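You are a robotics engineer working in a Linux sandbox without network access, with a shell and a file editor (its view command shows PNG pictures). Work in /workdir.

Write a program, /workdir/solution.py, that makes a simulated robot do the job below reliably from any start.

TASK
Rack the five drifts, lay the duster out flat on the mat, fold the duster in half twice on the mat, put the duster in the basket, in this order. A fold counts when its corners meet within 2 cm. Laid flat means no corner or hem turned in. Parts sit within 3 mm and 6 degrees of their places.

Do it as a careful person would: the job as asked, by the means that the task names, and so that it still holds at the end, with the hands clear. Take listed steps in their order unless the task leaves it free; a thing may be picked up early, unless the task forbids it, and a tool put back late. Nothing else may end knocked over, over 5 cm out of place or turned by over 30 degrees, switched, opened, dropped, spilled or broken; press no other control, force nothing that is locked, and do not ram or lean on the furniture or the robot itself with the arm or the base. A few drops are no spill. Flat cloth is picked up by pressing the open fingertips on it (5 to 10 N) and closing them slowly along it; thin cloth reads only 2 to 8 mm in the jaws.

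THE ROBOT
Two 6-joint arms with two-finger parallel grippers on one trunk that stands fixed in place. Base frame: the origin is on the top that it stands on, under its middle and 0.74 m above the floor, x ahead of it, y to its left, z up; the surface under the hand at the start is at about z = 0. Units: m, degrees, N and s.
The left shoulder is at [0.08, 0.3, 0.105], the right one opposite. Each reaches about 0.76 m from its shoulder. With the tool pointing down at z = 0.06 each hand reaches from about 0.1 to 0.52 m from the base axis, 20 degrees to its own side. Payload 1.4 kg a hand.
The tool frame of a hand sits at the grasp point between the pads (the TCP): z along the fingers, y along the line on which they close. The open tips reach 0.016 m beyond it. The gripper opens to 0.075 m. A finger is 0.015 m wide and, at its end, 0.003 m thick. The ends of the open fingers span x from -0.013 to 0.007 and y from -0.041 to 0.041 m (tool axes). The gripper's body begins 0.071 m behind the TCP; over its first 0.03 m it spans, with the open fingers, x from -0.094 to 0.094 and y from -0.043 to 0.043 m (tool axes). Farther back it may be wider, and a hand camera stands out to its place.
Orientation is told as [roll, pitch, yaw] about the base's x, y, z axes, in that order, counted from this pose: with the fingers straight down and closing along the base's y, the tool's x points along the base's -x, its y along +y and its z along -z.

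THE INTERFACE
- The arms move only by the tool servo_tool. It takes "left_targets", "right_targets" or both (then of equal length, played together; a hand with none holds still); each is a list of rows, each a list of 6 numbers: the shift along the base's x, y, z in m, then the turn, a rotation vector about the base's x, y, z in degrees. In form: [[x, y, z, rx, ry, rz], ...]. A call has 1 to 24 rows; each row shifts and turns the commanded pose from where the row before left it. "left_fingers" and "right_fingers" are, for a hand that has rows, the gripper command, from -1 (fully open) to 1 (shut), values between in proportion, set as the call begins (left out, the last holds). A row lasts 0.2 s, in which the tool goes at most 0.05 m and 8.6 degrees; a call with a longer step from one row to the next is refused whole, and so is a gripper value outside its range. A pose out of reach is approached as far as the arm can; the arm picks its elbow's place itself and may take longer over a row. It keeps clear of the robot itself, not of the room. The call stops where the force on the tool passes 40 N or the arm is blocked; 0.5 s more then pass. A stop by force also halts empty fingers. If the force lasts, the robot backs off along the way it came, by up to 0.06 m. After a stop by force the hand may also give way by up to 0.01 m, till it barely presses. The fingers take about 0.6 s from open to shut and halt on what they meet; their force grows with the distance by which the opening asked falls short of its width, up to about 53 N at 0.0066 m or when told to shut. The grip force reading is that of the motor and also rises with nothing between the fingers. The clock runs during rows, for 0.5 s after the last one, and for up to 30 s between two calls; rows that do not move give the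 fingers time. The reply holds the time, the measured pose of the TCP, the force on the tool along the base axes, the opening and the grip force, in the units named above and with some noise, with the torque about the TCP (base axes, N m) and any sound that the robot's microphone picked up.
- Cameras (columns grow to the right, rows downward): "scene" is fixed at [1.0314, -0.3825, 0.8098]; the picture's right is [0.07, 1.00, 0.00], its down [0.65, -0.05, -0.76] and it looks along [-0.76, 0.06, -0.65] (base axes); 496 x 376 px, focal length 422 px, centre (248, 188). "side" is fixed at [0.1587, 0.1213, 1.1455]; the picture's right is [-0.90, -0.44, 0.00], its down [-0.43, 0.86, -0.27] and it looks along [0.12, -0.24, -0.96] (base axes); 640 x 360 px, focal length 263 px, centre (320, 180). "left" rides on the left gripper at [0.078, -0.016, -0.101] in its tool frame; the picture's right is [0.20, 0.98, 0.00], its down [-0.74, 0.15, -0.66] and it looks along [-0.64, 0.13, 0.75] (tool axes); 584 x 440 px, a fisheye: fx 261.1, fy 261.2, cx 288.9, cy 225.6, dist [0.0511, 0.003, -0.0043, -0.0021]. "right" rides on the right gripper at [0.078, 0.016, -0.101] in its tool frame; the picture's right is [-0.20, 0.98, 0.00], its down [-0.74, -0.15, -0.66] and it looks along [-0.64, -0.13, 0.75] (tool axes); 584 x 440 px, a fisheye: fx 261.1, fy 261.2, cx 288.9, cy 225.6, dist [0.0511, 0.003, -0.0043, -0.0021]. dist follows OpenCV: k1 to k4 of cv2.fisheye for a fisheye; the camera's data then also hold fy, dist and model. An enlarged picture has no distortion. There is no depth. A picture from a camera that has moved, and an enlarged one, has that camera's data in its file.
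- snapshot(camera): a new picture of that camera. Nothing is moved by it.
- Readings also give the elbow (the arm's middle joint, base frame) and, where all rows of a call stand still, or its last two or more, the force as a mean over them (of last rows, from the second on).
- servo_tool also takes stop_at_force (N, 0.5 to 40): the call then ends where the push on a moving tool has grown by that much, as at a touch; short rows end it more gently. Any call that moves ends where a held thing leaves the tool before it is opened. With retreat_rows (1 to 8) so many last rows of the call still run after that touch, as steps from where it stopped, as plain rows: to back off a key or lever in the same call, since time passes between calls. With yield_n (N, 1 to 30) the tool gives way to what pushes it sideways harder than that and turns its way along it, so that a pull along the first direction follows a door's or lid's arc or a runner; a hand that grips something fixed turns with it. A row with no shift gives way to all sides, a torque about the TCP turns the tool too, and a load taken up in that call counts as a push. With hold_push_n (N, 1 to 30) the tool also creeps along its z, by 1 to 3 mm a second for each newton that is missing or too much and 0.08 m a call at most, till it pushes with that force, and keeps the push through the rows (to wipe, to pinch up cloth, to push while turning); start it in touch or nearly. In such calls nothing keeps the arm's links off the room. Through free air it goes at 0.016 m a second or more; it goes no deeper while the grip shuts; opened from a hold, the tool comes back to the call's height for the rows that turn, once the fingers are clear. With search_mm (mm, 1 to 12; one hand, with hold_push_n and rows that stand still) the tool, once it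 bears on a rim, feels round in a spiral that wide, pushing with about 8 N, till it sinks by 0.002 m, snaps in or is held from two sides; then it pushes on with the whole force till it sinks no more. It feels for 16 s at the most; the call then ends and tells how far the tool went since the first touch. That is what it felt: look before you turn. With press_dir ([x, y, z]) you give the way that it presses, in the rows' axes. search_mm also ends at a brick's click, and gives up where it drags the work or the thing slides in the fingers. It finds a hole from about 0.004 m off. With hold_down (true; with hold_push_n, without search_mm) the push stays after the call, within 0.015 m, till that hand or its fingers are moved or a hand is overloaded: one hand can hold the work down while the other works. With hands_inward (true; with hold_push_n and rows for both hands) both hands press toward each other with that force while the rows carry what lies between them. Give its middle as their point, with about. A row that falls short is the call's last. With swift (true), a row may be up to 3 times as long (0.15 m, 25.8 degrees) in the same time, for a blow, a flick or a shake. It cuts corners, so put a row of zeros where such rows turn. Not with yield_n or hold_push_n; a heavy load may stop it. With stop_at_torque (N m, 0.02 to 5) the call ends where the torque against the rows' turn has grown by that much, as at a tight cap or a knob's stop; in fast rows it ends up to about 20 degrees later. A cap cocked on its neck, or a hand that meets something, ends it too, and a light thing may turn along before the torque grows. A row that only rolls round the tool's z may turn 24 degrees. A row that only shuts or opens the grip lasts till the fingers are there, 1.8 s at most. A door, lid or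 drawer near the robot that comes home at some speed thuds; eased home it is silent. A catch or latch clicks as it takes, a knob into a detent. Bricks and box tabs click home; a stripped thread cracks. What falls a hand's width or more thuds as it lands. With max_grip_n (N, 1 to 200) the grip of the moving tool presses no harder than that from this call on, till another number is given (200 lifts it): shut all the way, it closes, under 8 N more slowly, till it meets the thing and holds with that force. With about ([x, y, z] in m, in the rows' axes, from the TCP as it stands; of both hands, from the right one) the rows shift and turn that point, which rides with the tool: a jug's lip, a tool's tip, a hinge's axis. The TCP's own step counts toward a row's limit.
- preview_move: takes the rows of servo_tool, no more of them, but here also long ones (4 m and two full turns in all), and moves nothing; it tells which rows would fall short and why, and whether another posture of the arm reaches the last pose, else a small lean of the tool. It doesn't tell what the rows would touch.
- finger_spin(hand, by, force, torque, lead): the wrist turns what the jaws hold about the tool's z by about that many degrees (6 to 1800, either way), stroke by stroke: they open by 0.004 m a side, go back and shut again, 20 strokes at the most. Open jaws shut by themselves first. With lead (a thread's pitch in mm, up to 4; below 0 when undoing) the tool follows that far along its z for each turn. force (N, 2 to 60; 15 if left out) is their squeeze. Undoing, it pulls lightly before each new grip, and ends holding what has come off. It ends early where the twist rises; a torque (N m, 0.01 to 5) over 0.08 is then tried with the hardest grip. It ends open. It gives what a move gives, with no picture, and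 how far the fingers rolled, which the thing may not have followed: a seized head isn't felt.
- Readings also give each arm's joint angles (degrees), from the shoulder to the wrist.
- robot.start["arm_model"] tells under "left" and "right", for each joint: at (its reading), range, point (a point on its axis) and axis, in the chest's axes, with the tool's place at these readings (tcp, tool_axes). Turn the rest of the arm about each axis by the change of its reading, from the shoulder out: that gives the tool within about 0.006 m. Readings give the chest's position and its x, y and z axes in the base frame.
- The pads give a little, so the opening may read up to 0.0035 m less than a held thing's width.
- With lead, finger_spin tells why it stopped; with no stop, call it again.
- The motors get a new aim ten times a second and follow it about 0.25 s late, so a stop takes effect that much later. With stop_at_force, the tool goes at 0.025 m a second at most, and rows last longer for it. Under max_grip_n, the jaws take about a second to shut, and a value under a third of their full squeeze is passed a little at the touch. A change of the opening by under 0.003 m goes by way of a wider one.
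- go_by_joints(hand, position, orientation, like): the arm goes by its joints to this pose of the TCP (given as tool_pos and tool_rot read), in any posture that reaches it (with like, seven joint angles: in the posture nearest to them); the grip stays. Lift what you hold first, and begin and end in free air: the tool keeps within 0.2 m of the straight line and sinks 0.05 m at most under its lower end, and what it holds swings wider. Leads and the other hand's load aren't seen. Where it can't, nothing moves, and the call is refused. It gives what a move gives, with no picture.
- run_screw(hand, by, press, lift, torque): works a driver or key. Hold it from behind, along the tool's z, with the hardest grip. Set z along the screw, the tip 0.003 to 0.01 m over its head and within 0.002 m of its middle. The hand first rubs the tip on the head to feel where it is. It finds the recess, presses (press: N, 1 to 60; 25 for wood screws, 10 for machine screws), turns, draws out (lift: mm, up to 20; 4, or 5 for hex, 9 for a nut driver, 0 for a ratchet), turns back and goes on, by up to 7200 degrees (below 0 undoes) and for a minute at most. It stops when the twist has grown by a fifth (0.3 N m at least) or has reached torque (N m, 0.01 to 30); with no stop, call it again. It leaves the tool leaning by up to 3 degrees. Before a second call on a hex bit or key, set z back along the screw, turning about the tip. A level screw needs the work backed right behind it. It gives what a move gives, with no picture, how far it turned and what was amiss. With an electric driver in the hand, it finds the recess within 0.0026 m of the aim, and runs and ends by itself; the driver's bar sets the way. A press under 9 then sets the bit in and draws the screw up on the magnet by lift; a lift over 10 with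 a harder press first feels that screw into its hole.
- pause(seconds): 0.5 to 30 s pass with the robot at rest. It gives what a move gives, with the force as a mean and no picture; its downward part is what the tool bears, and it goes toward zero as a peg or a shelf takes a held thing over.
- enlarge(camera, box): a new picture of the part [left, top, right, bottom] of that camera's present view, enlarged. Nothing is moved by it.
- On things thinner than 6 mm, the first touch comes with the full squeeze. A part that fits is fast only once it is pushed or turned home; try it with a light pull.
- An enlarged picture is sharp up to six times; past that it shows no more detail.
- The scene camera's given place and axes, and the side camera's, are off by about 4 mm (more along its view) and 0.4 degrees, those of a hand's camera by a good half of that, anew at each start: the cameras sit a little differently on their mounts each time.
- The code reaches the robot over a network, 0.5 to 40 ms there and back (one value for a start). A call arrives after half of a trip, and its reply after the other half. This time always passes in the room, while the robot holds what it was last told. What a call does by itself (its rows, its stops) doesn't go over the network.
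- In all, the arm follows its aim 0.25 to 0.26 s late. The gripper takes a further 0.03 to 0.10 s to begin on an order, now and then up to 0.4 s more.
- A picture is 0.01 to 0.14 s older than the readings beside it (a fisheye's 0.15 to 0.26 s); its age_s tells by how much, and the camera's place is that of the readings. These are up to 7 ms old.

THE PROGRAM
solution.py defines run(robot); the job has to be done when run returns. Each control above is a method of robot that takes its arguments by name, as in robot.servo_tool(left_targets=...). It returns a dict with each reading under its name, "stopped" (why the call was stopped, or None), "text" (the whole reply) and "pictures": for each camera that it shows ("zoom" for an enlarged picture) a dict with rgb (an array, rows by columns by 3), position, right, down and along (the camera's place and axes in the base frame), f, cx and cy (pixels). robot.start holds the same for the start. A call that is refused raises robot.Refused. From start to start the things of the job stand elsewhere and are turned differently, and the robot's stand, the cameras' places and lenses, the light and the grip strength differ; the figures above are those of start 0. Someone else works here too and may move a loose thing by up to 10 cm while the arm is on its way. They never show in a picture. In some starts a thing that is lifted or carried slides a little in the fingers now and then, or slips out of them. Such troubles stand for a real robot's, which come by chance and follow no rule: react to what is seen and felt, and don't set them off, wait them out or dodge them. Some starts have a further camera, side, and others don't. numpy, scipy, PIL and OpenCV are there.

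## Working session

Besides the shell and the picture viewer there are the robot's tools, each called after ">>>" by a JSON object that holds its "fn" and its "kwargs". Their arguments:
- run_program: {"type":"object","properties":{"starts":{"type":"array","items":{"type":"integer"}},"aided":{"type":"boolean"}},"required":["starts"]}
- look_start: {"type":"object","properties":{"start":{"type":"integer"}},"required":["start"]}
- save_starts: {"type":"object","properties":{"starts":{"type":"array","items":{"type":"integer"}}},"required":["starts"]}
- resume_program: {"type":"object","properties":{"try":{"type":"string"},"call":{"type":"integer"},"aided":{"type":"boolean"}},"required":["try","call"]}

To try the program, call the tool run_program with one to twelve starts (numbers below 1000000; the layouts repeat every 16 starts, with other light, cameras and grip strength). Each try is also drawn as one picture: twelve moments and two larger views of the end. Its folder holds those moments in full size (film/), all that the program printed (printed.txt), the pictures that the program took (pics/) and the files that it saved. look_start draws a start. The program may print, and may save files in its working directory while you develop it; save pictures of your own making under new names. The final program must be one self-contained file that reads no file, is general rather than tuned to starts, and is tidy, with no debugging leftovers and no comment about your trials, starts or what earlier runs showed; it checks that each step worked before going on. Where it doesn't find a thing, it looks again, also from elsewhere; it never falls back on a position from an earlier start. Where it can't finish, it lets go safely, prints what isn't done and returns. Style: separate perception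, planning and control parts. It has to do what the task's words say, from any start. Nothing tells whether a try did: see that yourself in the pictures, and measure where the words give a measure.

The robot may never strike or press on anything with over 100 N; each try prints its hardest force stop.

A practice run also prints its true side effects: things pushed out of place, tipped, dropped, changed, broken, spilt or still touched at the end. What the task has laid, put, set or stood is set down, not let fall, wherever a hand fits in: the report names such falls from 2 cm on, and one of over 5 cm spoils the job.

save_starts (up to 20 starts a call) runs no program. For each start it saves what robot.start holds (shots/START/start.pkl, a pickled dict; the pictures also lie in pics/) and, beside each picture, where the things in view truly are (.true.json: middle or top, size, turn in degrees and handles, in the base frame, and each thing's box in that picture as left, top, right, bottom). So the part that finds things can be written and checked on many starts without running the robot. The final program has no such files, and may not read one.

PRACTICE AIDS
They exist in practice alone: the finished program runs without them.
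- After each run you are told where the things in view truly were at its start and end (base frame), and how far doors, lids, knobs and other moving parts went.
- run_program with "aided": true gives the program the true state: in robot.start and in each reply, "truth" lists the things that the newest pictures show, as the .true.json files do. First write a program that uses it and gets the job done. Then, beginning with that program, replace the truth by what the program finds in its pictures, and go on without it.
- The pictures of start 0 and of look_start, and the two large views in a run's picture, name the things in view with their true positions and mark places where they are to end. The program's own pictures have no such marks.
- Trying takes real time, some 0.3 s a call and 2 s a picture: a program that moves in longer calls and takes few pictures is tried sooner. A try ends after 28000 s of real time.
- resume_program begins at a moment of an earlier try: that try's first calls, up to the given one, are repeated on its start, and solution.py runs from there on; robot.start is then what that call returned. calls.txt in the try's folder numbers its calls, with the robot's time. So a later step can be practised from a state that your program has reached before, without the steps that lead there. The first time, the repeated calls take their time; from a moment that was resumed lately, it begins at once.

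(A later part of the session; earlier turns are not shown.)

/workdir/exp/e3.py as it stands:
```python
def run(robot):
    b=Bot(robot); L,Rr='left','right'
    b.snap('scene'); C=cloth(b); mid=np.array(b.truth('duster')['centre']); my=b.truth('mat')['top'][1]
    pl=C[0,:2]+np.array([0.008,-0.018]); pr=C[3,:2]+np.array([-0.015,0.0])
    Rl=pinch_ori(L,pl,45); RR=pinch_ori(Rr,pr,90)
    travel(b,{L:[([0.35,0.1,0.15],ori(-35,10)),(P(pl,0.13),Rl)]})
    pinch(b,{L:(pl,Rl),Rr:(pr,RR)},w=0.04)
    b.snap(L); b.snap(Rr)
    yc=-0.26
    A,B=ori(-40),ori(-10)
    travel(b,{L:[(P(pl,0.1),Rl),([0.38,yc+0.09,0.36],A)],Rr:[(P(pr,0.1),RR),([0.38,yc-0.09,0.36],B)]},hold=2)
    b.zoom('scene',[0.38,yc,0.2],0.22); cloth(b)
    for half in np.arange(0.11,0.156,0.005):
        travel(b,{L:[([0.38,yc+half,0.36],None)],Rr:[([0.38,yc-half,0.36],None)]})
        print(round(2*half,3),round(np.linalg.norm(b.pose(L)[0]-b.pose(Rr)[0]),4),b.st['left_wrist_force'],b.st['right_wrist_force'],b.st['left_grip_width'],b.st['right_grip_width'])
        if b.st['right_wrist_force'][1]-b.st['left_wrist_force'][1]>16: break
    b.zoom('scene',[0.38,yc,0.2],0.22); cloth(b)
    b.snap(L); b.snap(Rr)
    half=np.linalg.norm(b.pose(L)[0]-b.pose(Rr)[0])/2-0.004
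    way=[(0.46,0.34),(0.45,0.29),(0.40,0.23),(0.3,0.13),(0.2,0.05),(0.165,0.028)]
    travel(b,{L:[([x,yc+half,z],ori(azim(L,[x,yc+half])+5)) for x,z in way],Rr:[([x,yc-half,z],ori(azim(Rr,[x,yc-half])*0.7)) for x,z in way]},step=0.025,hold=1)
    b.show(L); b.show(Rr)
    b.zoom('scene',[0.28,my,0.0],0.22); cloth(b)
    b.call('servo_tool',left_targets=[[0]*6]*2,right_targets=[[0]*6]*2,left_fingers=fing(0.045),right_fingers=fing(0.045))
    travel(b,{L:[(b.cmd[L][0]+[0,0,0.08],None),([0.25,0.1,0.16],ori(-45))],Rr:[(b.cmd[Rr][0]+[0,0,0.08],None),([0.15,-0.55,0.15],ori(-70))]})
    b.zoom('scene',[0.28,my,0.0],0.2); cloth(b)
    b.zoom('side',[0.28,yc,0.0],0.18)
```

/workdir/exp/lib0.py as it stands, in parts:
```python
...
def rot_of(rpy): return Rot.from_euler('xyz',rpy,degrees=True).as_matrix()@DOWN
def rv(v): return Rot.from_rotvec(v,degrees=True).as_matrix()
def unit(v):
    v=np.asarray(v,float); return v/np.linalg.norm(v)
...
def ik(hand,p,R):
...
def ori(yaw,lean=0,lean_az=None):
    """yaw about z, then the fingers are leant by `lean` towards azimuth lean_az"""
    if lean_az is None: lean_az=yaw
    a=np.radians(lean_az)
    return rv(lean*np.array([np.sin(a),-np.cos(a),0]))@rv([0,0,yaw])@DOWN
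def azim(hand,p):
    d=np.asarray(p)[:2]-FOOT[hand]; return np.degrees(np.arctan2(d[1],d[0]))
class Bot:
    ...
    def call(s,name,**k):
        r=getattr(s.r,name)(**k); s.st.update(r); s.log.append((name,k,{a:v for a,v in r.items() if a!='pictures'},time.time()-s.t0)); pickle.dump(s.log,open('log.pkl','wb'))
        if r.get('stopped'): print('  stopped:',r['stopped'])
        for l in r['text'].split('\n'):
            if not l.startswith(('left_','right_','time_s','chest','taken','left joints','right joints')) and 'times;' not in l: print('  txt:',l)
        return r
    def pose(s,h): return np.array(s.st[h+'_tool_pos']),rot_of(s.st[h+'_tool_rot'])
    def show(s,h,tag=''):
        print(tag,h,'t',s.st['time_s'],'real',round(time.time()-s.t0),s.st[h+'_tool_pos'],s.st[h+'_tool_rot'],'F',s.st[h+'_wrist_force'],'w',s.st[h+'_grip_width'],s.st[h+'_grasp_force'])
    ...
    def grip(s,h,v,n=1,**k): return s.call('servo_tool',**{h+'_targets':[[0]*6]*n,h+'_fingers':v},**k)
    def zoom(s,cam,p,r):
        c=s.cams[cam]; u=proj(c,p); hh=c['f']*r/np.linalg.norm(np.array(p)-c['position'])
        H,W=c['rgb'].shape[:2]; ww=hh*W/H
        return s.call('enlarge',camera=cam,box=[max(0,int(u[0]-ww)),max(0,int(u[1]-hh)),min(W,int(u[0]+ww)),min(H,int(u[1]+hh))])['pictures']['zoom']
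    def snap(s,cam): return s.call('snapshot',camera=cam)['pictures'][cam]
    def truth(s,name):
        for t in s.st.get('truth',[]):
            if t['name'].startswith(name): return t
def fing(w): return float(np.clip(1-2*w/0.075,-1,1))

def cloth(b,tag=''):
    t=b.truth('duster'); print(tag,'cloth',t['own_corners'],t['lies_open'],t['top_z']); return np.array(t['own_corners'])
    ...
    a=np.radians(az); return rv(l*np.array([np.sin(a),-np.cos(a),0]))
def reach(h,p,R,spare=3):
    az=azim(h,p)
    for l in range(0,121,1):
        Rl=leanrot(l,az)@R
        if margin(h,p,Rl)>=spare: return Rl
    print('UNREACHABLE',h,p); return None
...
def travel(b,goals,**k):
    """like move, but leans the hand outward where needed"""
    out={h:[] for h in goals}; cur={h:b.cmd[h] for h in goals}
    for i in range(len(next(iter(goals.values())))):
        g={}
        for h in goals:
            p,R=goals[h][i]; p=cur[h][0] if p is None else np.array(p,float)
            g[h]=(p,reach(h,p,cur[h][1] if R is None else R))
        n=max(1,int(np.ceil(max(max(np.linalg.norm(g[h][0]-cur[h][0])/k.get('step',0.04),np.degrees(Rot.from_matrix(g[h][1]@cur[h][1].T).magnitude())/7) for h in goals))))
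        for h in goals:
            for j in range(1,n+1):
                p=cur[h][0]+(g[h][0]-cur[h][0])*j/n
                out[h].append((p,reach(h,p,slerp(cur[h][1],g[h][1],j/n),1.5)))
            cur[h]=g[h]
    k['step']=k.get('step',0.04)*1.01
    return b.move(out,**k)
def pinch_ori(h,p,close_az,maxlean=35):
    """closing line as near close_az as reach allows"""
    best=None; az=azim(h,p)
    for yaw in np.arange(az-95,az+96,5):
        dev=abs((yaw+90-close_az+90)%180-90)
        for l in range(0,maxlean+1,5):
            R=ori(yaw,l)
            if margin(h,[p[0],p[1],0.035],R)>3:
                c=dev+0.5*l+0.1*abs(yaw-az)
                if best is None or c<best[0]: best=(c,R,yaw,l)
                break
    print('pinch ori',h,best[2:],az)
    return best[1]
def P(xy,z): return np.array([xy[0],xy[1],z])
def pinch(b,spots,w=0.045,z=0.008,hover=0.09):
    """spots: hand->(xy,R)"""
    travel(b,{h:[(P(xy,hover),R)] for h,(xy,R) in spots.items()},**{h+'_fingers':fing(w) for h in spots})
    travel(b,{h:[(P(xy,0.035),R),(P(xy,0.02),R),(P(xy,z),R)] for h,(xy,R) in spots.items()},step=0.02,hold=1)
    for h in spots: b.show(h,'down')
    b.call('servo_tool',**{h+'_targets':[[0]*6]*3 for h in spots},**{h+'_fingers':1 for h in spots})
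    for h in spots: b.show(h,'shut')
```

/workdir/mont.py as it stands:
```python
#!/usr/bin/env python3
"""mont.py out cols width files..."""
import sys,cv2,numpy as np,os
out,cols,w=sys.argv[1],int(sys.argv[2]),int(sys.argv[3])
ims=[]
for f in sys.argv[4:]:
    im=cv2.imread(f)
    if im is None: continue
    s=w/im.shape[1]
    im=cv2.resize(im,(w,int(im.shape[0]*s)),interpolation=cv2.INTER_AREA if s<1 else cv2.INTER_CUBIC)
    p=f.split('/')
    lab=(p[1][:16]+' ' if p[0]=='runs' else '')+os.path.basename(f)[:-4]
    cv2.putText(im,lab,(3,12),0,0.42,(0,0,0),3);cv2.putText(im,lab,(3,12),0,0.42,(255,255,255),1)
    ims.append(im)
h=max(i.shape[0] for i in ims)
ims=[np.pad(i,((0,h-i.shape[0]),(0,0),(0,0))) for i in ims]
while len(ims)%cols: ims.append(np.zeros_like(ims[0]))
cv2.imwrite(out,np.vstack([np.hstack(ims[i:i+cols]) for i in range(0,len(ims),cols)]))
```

>>> {"fn": "resume_program", "kwargs": {"try": "004_start14", "call": 17, "aided": true}}

```text
start 14: the program ran to its end; ended at 65 s after 42 calls; force stops 1, the hardest at 40 N; side effects: none; picture: runs/006_start14/film.png
truly, at the start (base frame, m): red bearing drift middle [0.308, -0.616, 0.025], turned 38.0 degrees; purple bearing drift middle [0.416, -0.674, 0.025], turned -29.0 degrees; blue bearing drift middle [0.393, -0.52, 0.025], turned -152.0 degrees; green bearing drift middle [0.255, -0.71, 0.025], turned 17.0 degrees; orange bearing drift middle [0.345, -0.49, 0.025], turned 84.0 degrees; duster middle [0.292, -0.185, 0.027], its own corners [[0.247, -0.233, 0.004], [0.2, -0.158, 0.004], [0.343, -0.204, 0.055], [0.34, -0.279, 0.004]], 19% lying open; mat top [0.22, -0.2, 0.003], turned 90.0 degrees; cloth basket top [0.302, 0.218, 0.004], turned 92.0 degrees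; basket middle [0.302, 0.218, 0.02], turned 92.0 degrees; clipboard middle [-0.105, -0.62, 0.009], turned 176.0 degrees
truly, at the end (base frame, m): red bearing drift middle [0.308, -0.616, 0.025], turned 38.0 degrees; purple bearing drift middle [0.416, -0.674, 0.025], turned -29.0 degrees; blue bearing drift middle [0.393, -0.52, 0.025], turned -152.0 degrees; green bearing drift middle [0.255, -0.71, 0.025], turned 17.0 degrees; orange bearing drift middle [0.345, -0.49, 0.025], turned 84.0 degrees; duster middle [0.303, -0.239, 0.013], its own corners [[0.275, -0.075, 0.004], [0.333, -0.1, 0.006], [0.238, -0.289, 0.004], [0.371, -0.294, 0.004]], 37% lying open; mat top [0.22, -0.2, 0.003], turned 90.0 degrees; cloth basket top [0.302, 0.218, 0.004], turned 92.0 degrees; basket middle [0.302, 0.218, 0.02], turned 92.0 degrees
64(0.9877603996398108), 0) 0.987760399639811
0.04 7 200 pressed right t 27.1 real 5 [0.3519, -0.2982, 0.0211] [-1.9, -0.7, 0.5] F [0.0, 0.7, 4.5] w 0.0397 0.3
   shut right t 30.8 real 10 [0.3516, -0.2964, 0.0199] [-1.5, -0.7, 0.5] F [1.7, -1.0, 9.4] w 0.0016 58.9
   lifted right t 32.9 real 13 [0.3481, -0.2967, 0.0521] [-1.5, 1.3, 0.5] F [-0.7, 0.0, -1.9] w 0.0016 59.1
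 cloth [[0.288, -0.086, 0.004], [0.338, -0.098, 0.004], [0.237, -0.289, 0.004], [0.371, -0.294, 0.004]] 0.37 0.055
pinch ori left (np.float64(-44.66446148841112), 5) -59.66446148841111
0.04 7 200 pressed left t 40.8 real 19 [0.2946, -0.1078, 0.0244] [-1.0, -5.6, -45.3] F [2.3, -2.0, 6.1] w 0.04 0.1
   shut left t 43.8 real 23 [0.2904, -0.1128, 0.0247] [-2.5, -5.7, -44.9] F [0.9, -2.5, 8.6] w 0.0018 58.7
   lifted left t 45.8 real 26 [0.2973, -0.1169, 0.0725] [-1.9, -7.9, -44.8] F [-3.7, 4.8, -1.2] w 0.0016 59.2
 cloth [[0.296, -0.097, 0.058], [0.339, -0.111, 0.056], [0.237, -0.289, 0.004], [0.371, -0.294, 0.004]] 0.36 0.067
  stopped: stopped in row 2 (left hand): the force on the tool passed its limit at 40 N (the readings are from after the stop); the commanded pose is now the measured one
  txt: stops so far: 1, the hardest at 40 N
  txt: stopped in row 2 (left hand): the force on the tool passed its limit at 40 N (the readings are from after the stop); the commanded pose is now the measured one
  txt: stops so far: 1, the hardest at 40 N
  txt: stops so far: 1, the hardest at 40 N
pinch ori right (np.float64(11.980230718222856), 0) 26.98023071822285
  txt: stops so far: 1, the hardest at 40 N
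  txt: stops so far: 1, the hardest at 40 N
  txt: stops so far: 1, the hardest at 40 N
0.04 7 200 pressed right t 55.4 real 33 [0.3378, -0.1572, 0.0235] [-0.9, -0.6, 11.4] F [-0.2, -0.2, 2.5] w 0.0397 0.0
  txt: stops so far: 1, the hardest at 40 N
   shut right t 58.9 real 38 [0.3376, -0.1567, 0.0203] [-1.0, -0.7, 11.4] F [0.6, 1.1, 9.3] w 0.0018 58.9
  txt: stops so far: 1, the hardest at 40 N
  txt: stops so far: 1, the hardest at 40 N
   lifted right t 61.0 real 41 [0.3357, -0.1584, 0.0509] [-1.6, 1.6, 11.4] F [0.2, 0.7, -2.1] w 0.0018 58.9
 cloth [[0.275, -0.075, 0.004], [0.331, -0.105, 0.004], [0.238, -0.289, 0.004], [0.371, -0.294, 0.004]] 0.37 0.045
  txt: stops so far: 1, the hardest at 40 N
  txt: stops so far: 1, the hardest at 40 N
  txt: stops so far: 1, the hardest at 40 N
 cloth [[0.275, -0.075, 0.004], [0.333, -0.1, 0.006], [0.238, -0.289, 0.004], [0.371, -0.294, 0.004]] 0.37 0.04
```

```bash
cd /workdir && d=runs/006_start14; cat $d/printed.txt | head -40; ./mont.py my/m.png 6 320 $(ls $d/pics/*zoom.png | head -24)
```

```text
 cloth [[0.289, -0.085, 0.004], [0.326, -0.081, 0.004], [0.238, -0.289, 0.005], [0.37, -0.295, 0.004]] 0.38 0.043
pinch ori right (np.float64(0.9877603996398108), 0) 0.987760399639811
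0.04 7 200 pressed right t 27.1 real 5 [0.3519, -0.2982, 0.0211] [-1.9, -0.7, 0.5] F [0.0, 0.7, 4.5] w 0.0397 0.3
   shut right t 30.8 real 10 [0.3516, -0.2964, 0.0199] [-1.5, -0.7, 0.5] F [1.7, -1.0, 9.4] w 0.0016 58.9
   lifted right t 32.9 real 13 [0.3481, -0.2967, 0.0521] [-1.5, 1.3, 0.5] F [-0.7, 0.0, -1.9] w 0.0016 59.1
 cloth [[0.288, -0.086, 0.004], [0.338, -0.098, 0.004], [0.237, -0.289, 0.004], [0.371, -0.294, 0.004]] 0.37 0.055
pinch ori left (np.float64(-44.66446148841112), 5) -59.66446148841111
0.04 7 200 pressed left t 40.8 real 19 [0.2946, -0.1078, 0.0244] [-1.0, -5.6, -45.3] F [2.3, -2.0, 6.1] w 0.04 0.1
   shut left t 43.8 real 23 [0.2904, -0.1128, 0.0247] [-2.5, -5.7, -44.9] F [0.9, -2.5, 8.6] w 0.0018 58.7
   lifted left t 45.8 real 26 [0.2973, -0.1169, 0.0725] [-1.9, -7.9, -44.8] F [-3.7, 4.8, -1.2] w 0.0016 59.2
 cloth [[0.296, -0.097, 0.058], [0.339, -0.111, 0.056], [0.237, -0.289, 0.004], [0.371, -0.294, 0.004]] 0.36 0.067
  stopped: stopped in row 2 (left hand): the force on the tool passed its limit at 40 N (the readings are from after the stop); the commanded pose is now the measured one
  txt: stops so far: 1, the hardest at 40 N
  txt: stopped in row 2 (left hand): the force on the tool passed its limit at 40 N (the readings are from after the stop); the commanded pose is now the measured one
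  txt: stops so far: 1, the hardest at 40 N
  txt: stops so far: 1, the hardest at 40 N
pinch ori right (np.float64(11.980230718222856), 0) 26.98023071822285
  txt: stops so far: 1, the hardest at 40 N
  txt: stops so far: 1, the hardest at 40 N
  txt: stops so far: 1, the hardest at 40 N
0.04 7 200 pressed right t 55.4 real 33 [0.3378, -0.1572, 0.0235] [-0.9, -0.6, 11.4] F [-0.2, -0.2, 2.5] w 0.0397 0.0
  txt: stops so far: 1, the hardest at 40 N
   shut right t 58.9 real 38 [0.3376, -0.1567, 0.0203] [-1.0, -0.7, 11.4] F [0.6, 1.1, 9.3] w 0.0018 58.9
  txt: stops so far: 1, the hardest at 40 N
  txt: stops so far: 1, the hardest at 40 N
   lifted right t 61.0 real 41 [0.3357, -0.1584, 0.0509] [-1.6, 1.6, 11.4] F [0.2, 0.7, -2.1] w 0.0018 58.9
 cloth [[0.275, -0.075, 0.004], [0.331, -0.105, 0.004], [0.238, -0.289, 0.004], [0.371, -0.294, 0.004]] 0.37 0.045
  txt: stops so far: 1, the hardest at 40 N
  txt: stops so far: 1, the hardest at 40 N
  txt: stops so far: 1, the hardest at 40 N
 cloth [[0.275, -0.075, 0.004], [0.333, -0.1, 0.006], [0.238, -0.289, 0.004], [0.371, -0.294, 0.004]] 0.37 0.04
```

View /workdir/my/m.png

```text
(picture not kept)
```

```bash
cd /workdir
cat > /tmp/fit.py <<'EOF'
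exec(open('/workdir/exp/lib0.py').read())
import glob
def jac(h,p,R):
    q0=ik(h,p,R); Ji=np.zeros((6,6))
    for i in range(3):
        e=np.eye(3)[i]
        Ji[:,i]=np.radians(ik(h,p+1e-5*e,R)-q0)/1e-5
        Ji[:,3+i]=np.radians(ik(h,p,rv(np.degrees(1e-5)*e)@R)-q0)/1e-5
    return np.linalg.inv(Ji)
for s in (0,1,5,14):
    log=pickle.load(open(f'/workdir/runs/004_start{s}/log.pkl','rb'))
    st=pickle.load(open(f'/workdir/shots/{s}/start.pkl','rb'))
    h='right'; p=np.array(st[h+'_tool_pos']); R=rot_of(st[h+'_tool_rot'])
    X=[];Y=[]
    for n,k,r,t in log:
        if n!='servo_tool': continue
        for row in k[h+'_targets']: p=p+row[:3]; R=rv(row[3:])@R
        pm=np.array(r[h+'_tool_pos']); Rm=rot_of(r[h+'_tool_rot'])
        dq=ik(h,p,R)-ik(h,pm,Rm)
        tau=-jac(h,pm,Rm).T@np.r_[r[h+'_wrist_force'],r[h+'_torque']]
        if s==1: print(np.round(dq,2),np.round(tau,2),np.round((p-pm)*1000,1))
        X.append(dq);Y.append(tau)
    X=np.array(X);Y=np.array(Y)
    print(s,[(round(np.polyfit(np.radians(X[:,i]),Y[:,i],1)[0],1),round(np.corrcoef(X[:,i],Y[:,i])[0,1],2)) for i in range(6)])
log=pickle.load(open(f'/workdir/runs/006_start14/log.pkl','rb'))
for n,k,r,t in log[20:32]:
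    if n=='servo_tool' and 'left_targets' in k: print(np.round(np.sum(k['left_targets'],0),3),len(k['left_targets']),{a:v for a,v in k.items() if 'targ' not in a},r['left_tool_pos'],r['left_wrist_force'],r['time_s'])
print([r['text'] for n,k,r,t in log if 'hold_push_n' in k][1])
EOF
python3 /tmp/fit.py | sed 's/np.float64//g'
```

```text
0 [((-11.6), (-0.16)), ((-0.3), (-0.01)), ((46.8), (0.91)), ((-16.0), (-0.66)), ((-3.7), (-0.4)), ((3.1), (0.55))]
[-0.34  0.96 -1.4   2.93  0.61 -0.63] [-0.06 -0.51 -1.06 -0.61  0.08 -0.05] [-6.7 -4.   0.6]
[-0.39  0.8  -1.83  1.51  0.71  0.64] [-0.05 -0.74 -1.4  -0.74  0.03  0.01] [ 1.1 -3.9  3.4]
[-0.42  0.78 -1.27  0.98  0.61  0.61] [-0.21 -0.14 -0.91 -0.76  0.14 -0.03] [ 1.  -3.8  1.1]
[-0.15  1.5   0.94 -2.75  0.4   0.58] [ 0.26  2.23  1.45 -0.3   0.04  0.07] [  3.7  -1.8 -13.5]
[-0.21  1.5   0.89 -3.4   0.89  0.22] [-0.09  1.2   0.31 -0.59  0.08 -0.04] [  6.6  -4.  -13.9]
[ 0.54 -0.01 -0.38  0.88  1.01  0.21] [ 0.64  0.25  0.05 -0.08 -0.43  0.1 ] [-2.5 -0.5 -1.3]
[-0.22  1.02 -1.66  0.2   0.13 -0.42] [-0.1   0.14 -0.45 -0.52  0.05 -0.02] [ 4.3 -6.1  0.9]
[-0.21  0.99 -1.59  0.17  0.13 -0.41] [-0.36 -0.35 -1.16 -0.79  0.24 -0.06] [ 4.2 -5.9  0.8]
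[ 0.11 -0.96 -0.53  0.98  1.07  0.86] [ 0.01 -0.44 -0.61 -0.17  0.01  0.02] [-4.6 -1.9  6.5]
1 [((44.7), (0.8)), ((35.4), (0.5)), ((43.1), (0.9)), ((-1.0), (-0.13)), ((-17.2), (-0.56)), ((2.9), (0.5))]
5 [((16.8), (0.4)), ((4.4), (0.15)), ((30.6), (0.82)), ((3.1), (0.19)), ((-4.9), (-0.61)), ((2.1), (0.81))]
14 [((21.8), (0.69)), ((23.2), (0.63)), ((28.3), (0.77)), ((-9.7), (-0.62)), ((-1.3), (-0.21)), ((2.9), (0.63))]
[0 0 0 0 0 0] 10 {'left_fingers': 1, 'hold_push_n': 7, 'max_grip_n': 200} [0.2904, -0.1128, 0.0247] [0.9, -2.5, 8.6] 43.8
[0 0 0 0 0 0] 1 {'left_fingers': 1, 'max_grip_n': 200} [0.2904, -0.1128, 0.0247] [1.7, -2.5, 8.5] 44.5
[0.   0.   0.06 0.   0.   0.  ] 4 {} [0.2973, -0.1169, 0.0725] [-3.7, 4.8, -1.2] 45.8
[-0.     0.012 -0.047  0.     0.     0.   ] 2 {} [0.2866, -0.1006, 0.0333] [-3.5, 4.9, -0.7] 46.9
[0 0 0 0 0 0] 1 {'left_fingers': -0.06666666666666665} [0.2862, -0.1002, 0.0332] [-2.1, 3.0, -0.5] 48.3
[ 0.063  0.251  0.117 -4.753 -5.66  10.181] 9 {} [0.3534, 0.1496, 0.1369] [2.8, -2.2, 2.0] 50.6
time_s: 30.8
left_tool_pos: [0.3407, 0.1021, 0.1437]
left_tool_rot: [-1.1, -7.3, -34.3]
left_wrist_force: [-0.8, 0.6, -1.2]
left_mean force: [-0.93, 0.64, -1.37]
left_torque: [-0.05, 0.04, -0.01]
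left_grip_width: 0.075
left_grasp_force: 0.0
left_joint angles: [34.6, 19.2, 0.0, 77.0, 76.5, 88.9, 0.3]
left_elbow: [0.1481, 0.2393, 0.3542]
right_tool_pos: [0.3516, -0.2964, 0.0199]
right_tool_rot: [-1.5, -0.7, 0.5]
right_wrist_force: [1.7, -1.0, 9.4]
right_mean force: [1.07, -0.8, 9.04]
right_torque: [0.07, 0.04, 0.03]
right_grip_width: 0.0016
right_grasp_force: 58.9
right_joint angles: [1.4, 17.6, 0.0, 108.6, 53.2, 91.5, 0.9]
right_elbow: [0.1599, -0.2981, 0.357]
right joints allow a turn about the tool's z of: [120.0, -120.0]
chest position: [0.0001, -0.0, 0.105]
chest axes: [[1.0, 0.0, 0.0001], [0.0, 1.0, -0.0001], [-0.0001, 0.0001, 1.0]]
```

```bash
cd /workdir && python3 - <<'EOF'
s=open('exp/lib0.py').read()
s=s.replace("'left joints','right joints'))","'left joints','right joints','stops so','stopped in'))")
s=s[:s.index('def pinch(b')]
s=s.replace("    print('pinch ori',h,best[2:],az)\n","")
s+='''
def sync(b,hs=('left','right')):
    for h in hs:
        p,R=b.pose(h); d=b.cmd[h][0]-p; w=Rot.from_matrix(b.cmd[h][1]@R.T).as_rotvec(degrees=True)
        b.cmd[h]=(p+np.clip(d,-0.005,0.005),rv(np.clip(w,-2,2))@R)
def pinch(b,spots,w=0.045,hover=0.07,push=7,lift=0.05,pic=False,mg=200,n=6):
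    """spots: hand->(xy,R)"""
    travel(b,{h:[(P(xy,hover),R)] for h,(xy,R) in spots.items()},**{h+'_fingers':fing(w) for h in spots})
    travel(b,{h:[(P(xy,0.036),R)] for h,(xy,R) in spots.items()},step=0.02)
    b.call('servo_tool',**{h+'_targets':[list((P(xy,0.015)-b.pose(h)[0])/4)+[0,0,0]]*4 for h,(xy,R) in spots.items()})
    b.call('servo_tool',**{h+'_targets':[[0]*6]*5 for h in spots},hold_push_n=push)
    for h in spots:
        b.show(h,'down')
        if pic: b.call('enlarge',camera=h,box=[170,60,410,300])
    b.call('servo_tool',**{h+'_targets':[[0]*6]*n for h in spots},**{h+'_fingers':1 for h in spots},hold_push_n=push,max_grip_n=mg)
    b.call('servo_tool',**{h+'_targets':[[0,0,lift/3,0,0,0]]*3 for h in spots},max_grip_n=200)
    for h in spots:
        b.cmd[h]=(b.pose(h)[0]+[0,0,0.004],b.cmd[h][1]); b.show(h,'lifted')
        if pic: b.call('enlarge',camera=h,box=[170,60,410,300])
    return all(b.st[h+'_grip_width']>0.0004 for h in spots)
'''
open('exp/lib0.py','w').write(s)
s=open('exp/e3.py').read()
a=s.index("    pl=C[0"); e=s.index("    yc=-0.26")
s=s[:a]+'''    travel(b,{Rr:[([0.36,-0.33,0.13],ori(0))]})
    for k in range(4):
        pr=C[3,:2]+np.array([-0.008-0.003*k,0.0]); RR=pinch_ori(Rr,pr,90)
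        if pinch(b,{Rr:(pr,RR)},w=0.03,pic=True,lift=0.04): break
    cloth(b)
    pl=C[0,:2]+np.array([0.00,-0.025]); Rl=pinch_ori(L,pl,80)
    travel(b,{L:[([0.35,0.1,0.15],ori(-35,10)),(P(pl,0.13),Rl)]})
    for k in range(4):
        pl=C[0,:2]+np.array([0.003*k,-0.025])
        if pinch(b,{L:(pl,Rl)},w=0.035,pic=True): break
    cloth(b)
'''+s[e:]
s=s.replace("np.arange(0.11,0.156,0.005)","np.arange(0.10,0.156,0.005)").replace("(0.165,0.028)","(0.175,0.03)")
open('exp/e3.py','w').write(s)
EOF
cat exp/lib0.py exp/e3.py > solution.py
```

```text
(no output)
```

>>> {"fn": "resume_program", "kwargs": {"try": "004_start14", "call": 17, "aided": true}}

```text
start 14: the program ran to its end; ended at 76 s after 53 calls; force stops 0; side effects: none; picture: runs/007_start14/film.png
truly, at the start (base frame, m): red bearing drift middle [0.308, -0.616, 0.025], turned 38.0 degrees; purple bearing drift middle [0.416, -0.674, 0.025], turned -29.0 degrees; blue bearing drift middle [0.393, -0.52, 0.025], turned -152.0 degrees; green bearing drift middle [0.255, -0.71, 0.025], turned 17.0 degrees; orange bearing drift middle [0.345, -0.49, 0.025], turned 84.0 degrees; duster middle [0.292, -0.185, 0.027], its own corners [[0.247, -0.233, 0.004], [0.2, -0.158, 0.004], [0.343, -0.204, 0.055], [0.34, -0.279, 0.004]], 19% lying open; mat top [0.22, -0.2, 0.003], turned 90.0 degrees; cloth basket top [0.302, 0.218, 0.004], turned 92.0 degrees; basket middle [0.302, 0.218, 0.02], turned 92.0 degrees; clipboard middle [-0.105, -0.62, 0.009], turned 176.0 degrees
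truly, at the end (base frame, m): red bearing drift middle [0.308, -0.616, 0.025], turned 38.0 degrees; purple bearing drift middle [0.416, -0.674, 0.025], turned -29.0 degrees; blue bearing drift middle [0.393, -0.52, 0.025], turned -152.0 degrees; green bearing drift middle [0.255, -0.71, 0.025], turned 17.0 degrees; orange bearing drift middle [0.345, -0.49, 0.025], turned 84.0 degrees; duster middle [0.203, -0.228, 0.013], its own corners [[0.197, -0.085, 0.004], [0.224, -0.095, 0.004], [0.309, -0.216, 0.004], [0.184, -0.384, 0.034]], 37% lying open; mat top [0.22, -0.2, 0.003], turned 90.0 degrees; cloth basket top [0.302, 0.218, 0.004], turned 92.0 degrees; basket middle [0.302, 0.218, 0.02], turned 92.0 degrees; clipboard middle [-0.105, -0.62, 0.009], turned 176.0 degrees
 5 [0.363, -0.2959, 0.0197] [-2.5, -0.2, 0.7] F [0.1, -1.9, 9.2] w 0.0301 0.1
lifted right t 29.1 real 11 [0.36, -0.2913, 0.0312] [-1.9, 1.3, 0.6] F [0.0, 0.0, -2.0] w 0.0 45.4
down right t 34.1 real 16 [0.3613, -0.2933, 0.0186] [-1.8, -0.1, 0.3] F [0.0, 1.5, 8.2] w 0.0299 0.0
lifted right t 37.2 real 21 [0.3571, -0.2998, 0.0315] [-3.0, 1.8, 0.2] F [-0.1, -0.4, -2.0] w 0.0013 58.4
 cloth [[0.289, -0.085, 0.004], [0.326, -0.08, 0.004], [0.238, -0.289, 0.005], [0.364, -0.3, 0.028]] 0.38 0.044
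down left t 45.3 real 31 [0.2907, -0.1149, 0.0244] [-1.5, -5.2, -10.9] F [1.0, -1.7, 9.3] w 0.0349 0.1
lifted left t 53.5 real 44 [0.2953, -0.1164, 0.0603] [-1.6, -6.3, -10.9] F [-3.2, 5.5, -2.4] w 0.0019 59.0
 cloth [[0.29, -0.083, 0.031], [0.323, -0.078, 0.02], [0.238, -0.289, 0.006], [0.364, -0.3, 0.031]] 0.37 0.051
 cloth [[0.408, -0.156, 0.278], [0.406, -0.162, 0.276], [0.341, -0.348, 0.131], [0.385, -0.346, 0.366]] 0.2 0.366
0.2 0.1979 [2.7, -5.0, 4.6] [-2.4, 0.2, -5.0] 0.0018 0.0013
  txt: right hand out of reach, approached as far as the arm can: row 1 (row 1: joint 4 at its end (1 is at the shoulder); short by 0.006 m and 0.0 degrees)
0.21 0.2035 [2.4, -5.0, 4.3] [-2.7, 2.0, -4.4] 0.0018 0.0013
0.22 0.2324 [-2.4, 2.2, -0.8] [2.5, 1.1, 3.1] 0.0018 0.0013
0.23 0.2301 [0.6, -3.0, 2.5] [1.4, 1.1, 1.0] 0.0018 0.0013
0.24 0.2364 [1.9, -4.7, 3.5] [1.8, 1.5, 2.1] 0.0018 0.0013
0.25 0.2477 [2.9, -4.0, 3.7] [1.4, 0.1, 0.7] 0.0018 0.0013
0.26 0.2575 [3.1, -4.6, 5.3] [0.0, 1.9, -2.3] 0.0018 0.0013
0.27 0.266 [3.3, -5.2, 3.9] [-0.8, 1.9, -3.7] 0.0018 0.0013
0.28 0.2752 [2.4, -5.1, 4.5] [-1.5, 1.5, -3.5] 0.0018 0.0013
0.29 0.2844 [3.4, -4.6, 4.5] [-2.4, 2.2, -4.5] 0.0018 0.0013
0.3 0.2927 [3.3, -5.1, 4.3] [-2.2, 2.2, -4.2] 0.0018 0.0013
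0.31 0.2981 [2.9, -4.5, 3.8] [-1.4, 2.6, -4.8] 0.0018 0.0013
 cloth [[0.408, -0.106, 0.335], [0.41, -0.113, 0.315], [0.324, -0.251, 0.162], [0.38, -0.406, 0.355]] 0.19 0.361
  txt: right hand out of reach, approached as far as the arm can: row 1 (row 1: the arm would meet the robot's body; short by 0.01 m and 1.0 degrees)
 left t 71.7 real 76 [0.1716, -0.1146, 0.0522] [-2.8, -3.4, -69.4] F [0.7, -4.3, 1.1] w 0.0018 58.8
 right t 71.7 real 76 [0.1809, -0.3965, 0.0365] [1.9, 2.9, -28.6] F [1.8, -0.1, 0.3] w 0.0013 59.0
 cloth [[0.191, -0.086, 0.015], [0.224, -0.097, 0.006], [0.309, -0.216, 0.004], [0.19, -0.394, 0.032]] 0.37 0.046
 cloth [[0.197, -0.085, 0.004], [0.224, -0.095, 0.004], [0.309, -0.216, 0.004], [0.184, -0.384, 0.034]] 0.37 0.043
```

```bash
cd /workdir && d=runs/007_start14; cat $d/printed.txt | head -14; ./mont.py my/m.png 5 380 $(ls $d/pics/*zoom.png | head -24)
```

```text
 cloth [[0.289, -0.085, 0.004], [0.326, -0.081, 0.004], [0.238, -0.289, 0.005], [0.37, -0.295, 0.004]] 0.38 0.043
down right t 25.7 real 5 [0.363, -0.2959, 0.0197] [-2.5, -0.2, 0.7] F [0.1, -1.9, 9.2] w 0.0301 0.1
lifted right t 29.1 real 11 [0.36, -0.2913, 0.0312] [-1.9, 1.3, 0.6] F [0.0, 0.0, -2.0] w 0.0 45.4
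down right t 34.1 real 16 [0.3613, -0.2933, 0.0186] [-1.8, -0.1, 0.3] F [0.0, 1.5, 8.2] w 0.0299 0.0
lifted right t 37.2 real 21 [0.3571, -0.2998, 0.0315] [-3.0, 1.8, 0.2] F [-0.1, -0.4, -2.0] w 0.0013 58.4
 cloth [[0.289, -0.085, 0.004], [0.326, -0.08, 0.004], [0.238, -0.289, 0.005], [0.364, -0.3, 0.028]] 0.38 0.044
down left t 45.3 real 31 [0.2907, -0.1149, 0.0244] [-1.5, -5.2, -10.9] F [1.0, -1.7, 9.3] w 0.0349 0.1
lifted left t 53.5 real 44 [0.2953, -0.1164, 0.0603] [-1.6, -6.3, -10.9] F [-3.2, 5.5, -2.4] w 0.0019 59.0
 cloth [[0.29, -0.083, 0.031], [0.323, -0.078, 0.02], [0.238, -0.289, 0.006], [0.364, -0.3, 0.031]] 0.37 0.051
 cloth [[0.408, -0.156, 0.278], [0.406, -0.162, 0.276], [0.341, -0.348, 0.131], [0.385, -0.346, 0.366]] 0.2 0.366
0.2 0.1979 [2.7, -5.0, 4.6] [-2.4, 0.2, -5.0] 0.0018 0.0013
  txt: right hand out of reach, approached as far as the arm can: row 1 (row 1: joint 4 at its end (1 is at the shoulder); short by 0.006 m and 0.0 degrees)
0.21 0.2035 [2.4, -5.0, 4.3] [-2.7, 2.0, -4.4] 0.0018 0.0013
0.22 0.2324 [-2.4, 2.2, -0.8] [2.5, 1.1, 3.1] 0.0018 0.0013
```

View /workdir/my/m.png

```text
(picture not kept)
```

```bash
cd /workdir
sed -i 's/def reach(h,p,R,spare=3)/def reach(h,p,R,spare=6)/; s/j\/n),1.5)/j\/n),4.5)/' exp/lib0.py
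cat > exp/e5.py <<'EOF'
L,Rr='left','right'
def look(b,tag,p=(0.33,-0.17,0.25),r=0.28):
    b.zoom('scene',p,r); return cloth(b,tag)
def grab_lowest(b,h,lean=75):
    b.call('pause',seconds=1.0); C=look(b,'hang')
    c=C[np.argmin(C[:,2])]; az=azim(h,c); R=ori(az,lean); e=unit(P(R[:2,2],0))
    t=c+[0,0,0.02]
    travel(b,{h:[(t-0.09*e,R)]},**{h+'_fingers':-1})
    b.snap(h); C=np.array(b.truth('duster')['own_corners']); c=C[np.argmin(C[:,2])]; t=c+[0,0,0.02]
    travel(b,{h:[(t,R)]},step=0.025,hold=1)
    b.snap(h)
    b.grip(h,1); print(h,'grab',b.st[h+'_grip_width'],c)
def run(robot):
    b=Bot(robot); h=Rr
    mid=np.array(b.truth('duster')['centre']); my=b.truth('mat')['top'][1]
    az=azim(h,mid); p0=b.pose(h)[0]
    xy=mid[:2]+[0.04,0.0]
    travel(b,{h:[(P(p0,0.15),ori(0.5*azim(h,p0))),(P(xy,0.14),ori(az))]},right_fingers=fing(0.05))
    travel(b,{h:[(P(xy,0.045),ori(az))]},step=0.025)
    b.grip(h,1)
    H=np.array([0.36,-0.13])
    travel(b,{Rr:[(P(xy,0.2),ori(az)),(P(H,0.48),ori(azim(Rr,H)))],L:[(None,None),([0.27,0.03,0.2],ori(-55,60))]},hold=2)
    b.snap('scene'); C=np.array(b.truth('duster')['own_corners']); hang=0.48-C[:,2].min()
    travel(b,{Rr:[(P(H,0.13+hang),ori(azim(Rr,H)))]})
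    grab_lowest(b,L)
    d=min(0.2,hang-0.03)
    travel(b,{Rr:[([0.36,-0.13-d/2,0.13+hang*0.8],ori(15)),([0.36,-0.13-d/2,0.42],ori(15))],L:[([0.36,-0.13+d/2,0.13+hang*0.6],ori(-45,70)),([0.36,-0.13+d/2,0.47],ori(-45))]})
    look(b,'two')
    b.grip(Rr,-1)
    travel(b,{Rr:[([0.28,-0.33,0.38],ori(0)),([0.24,-0.26,0.2],ori(25,60))],L:[(None,None),(P(H,0.51),ori(azim(L,H)))]},hold=2)
    grab_lowest(b,Rr)
    travel(b,{Rr:[([0.36,-0.28,0.2],ori(25,50)),([0.33,-0.40,0.3],ori(20,0))],L:[([0.35,-0.07,0.42],ori(-50,0)),([0.3,-0.07,0.3],ori(-60))]},hold=4)
    look(b,'diag',(0.32,-0.23,0.18),0.2); b.snap(L); b.snap(Rr)
EOF
cat exp/lib0.py exp/e5.py > solution.py
```

```text
(no output)
```

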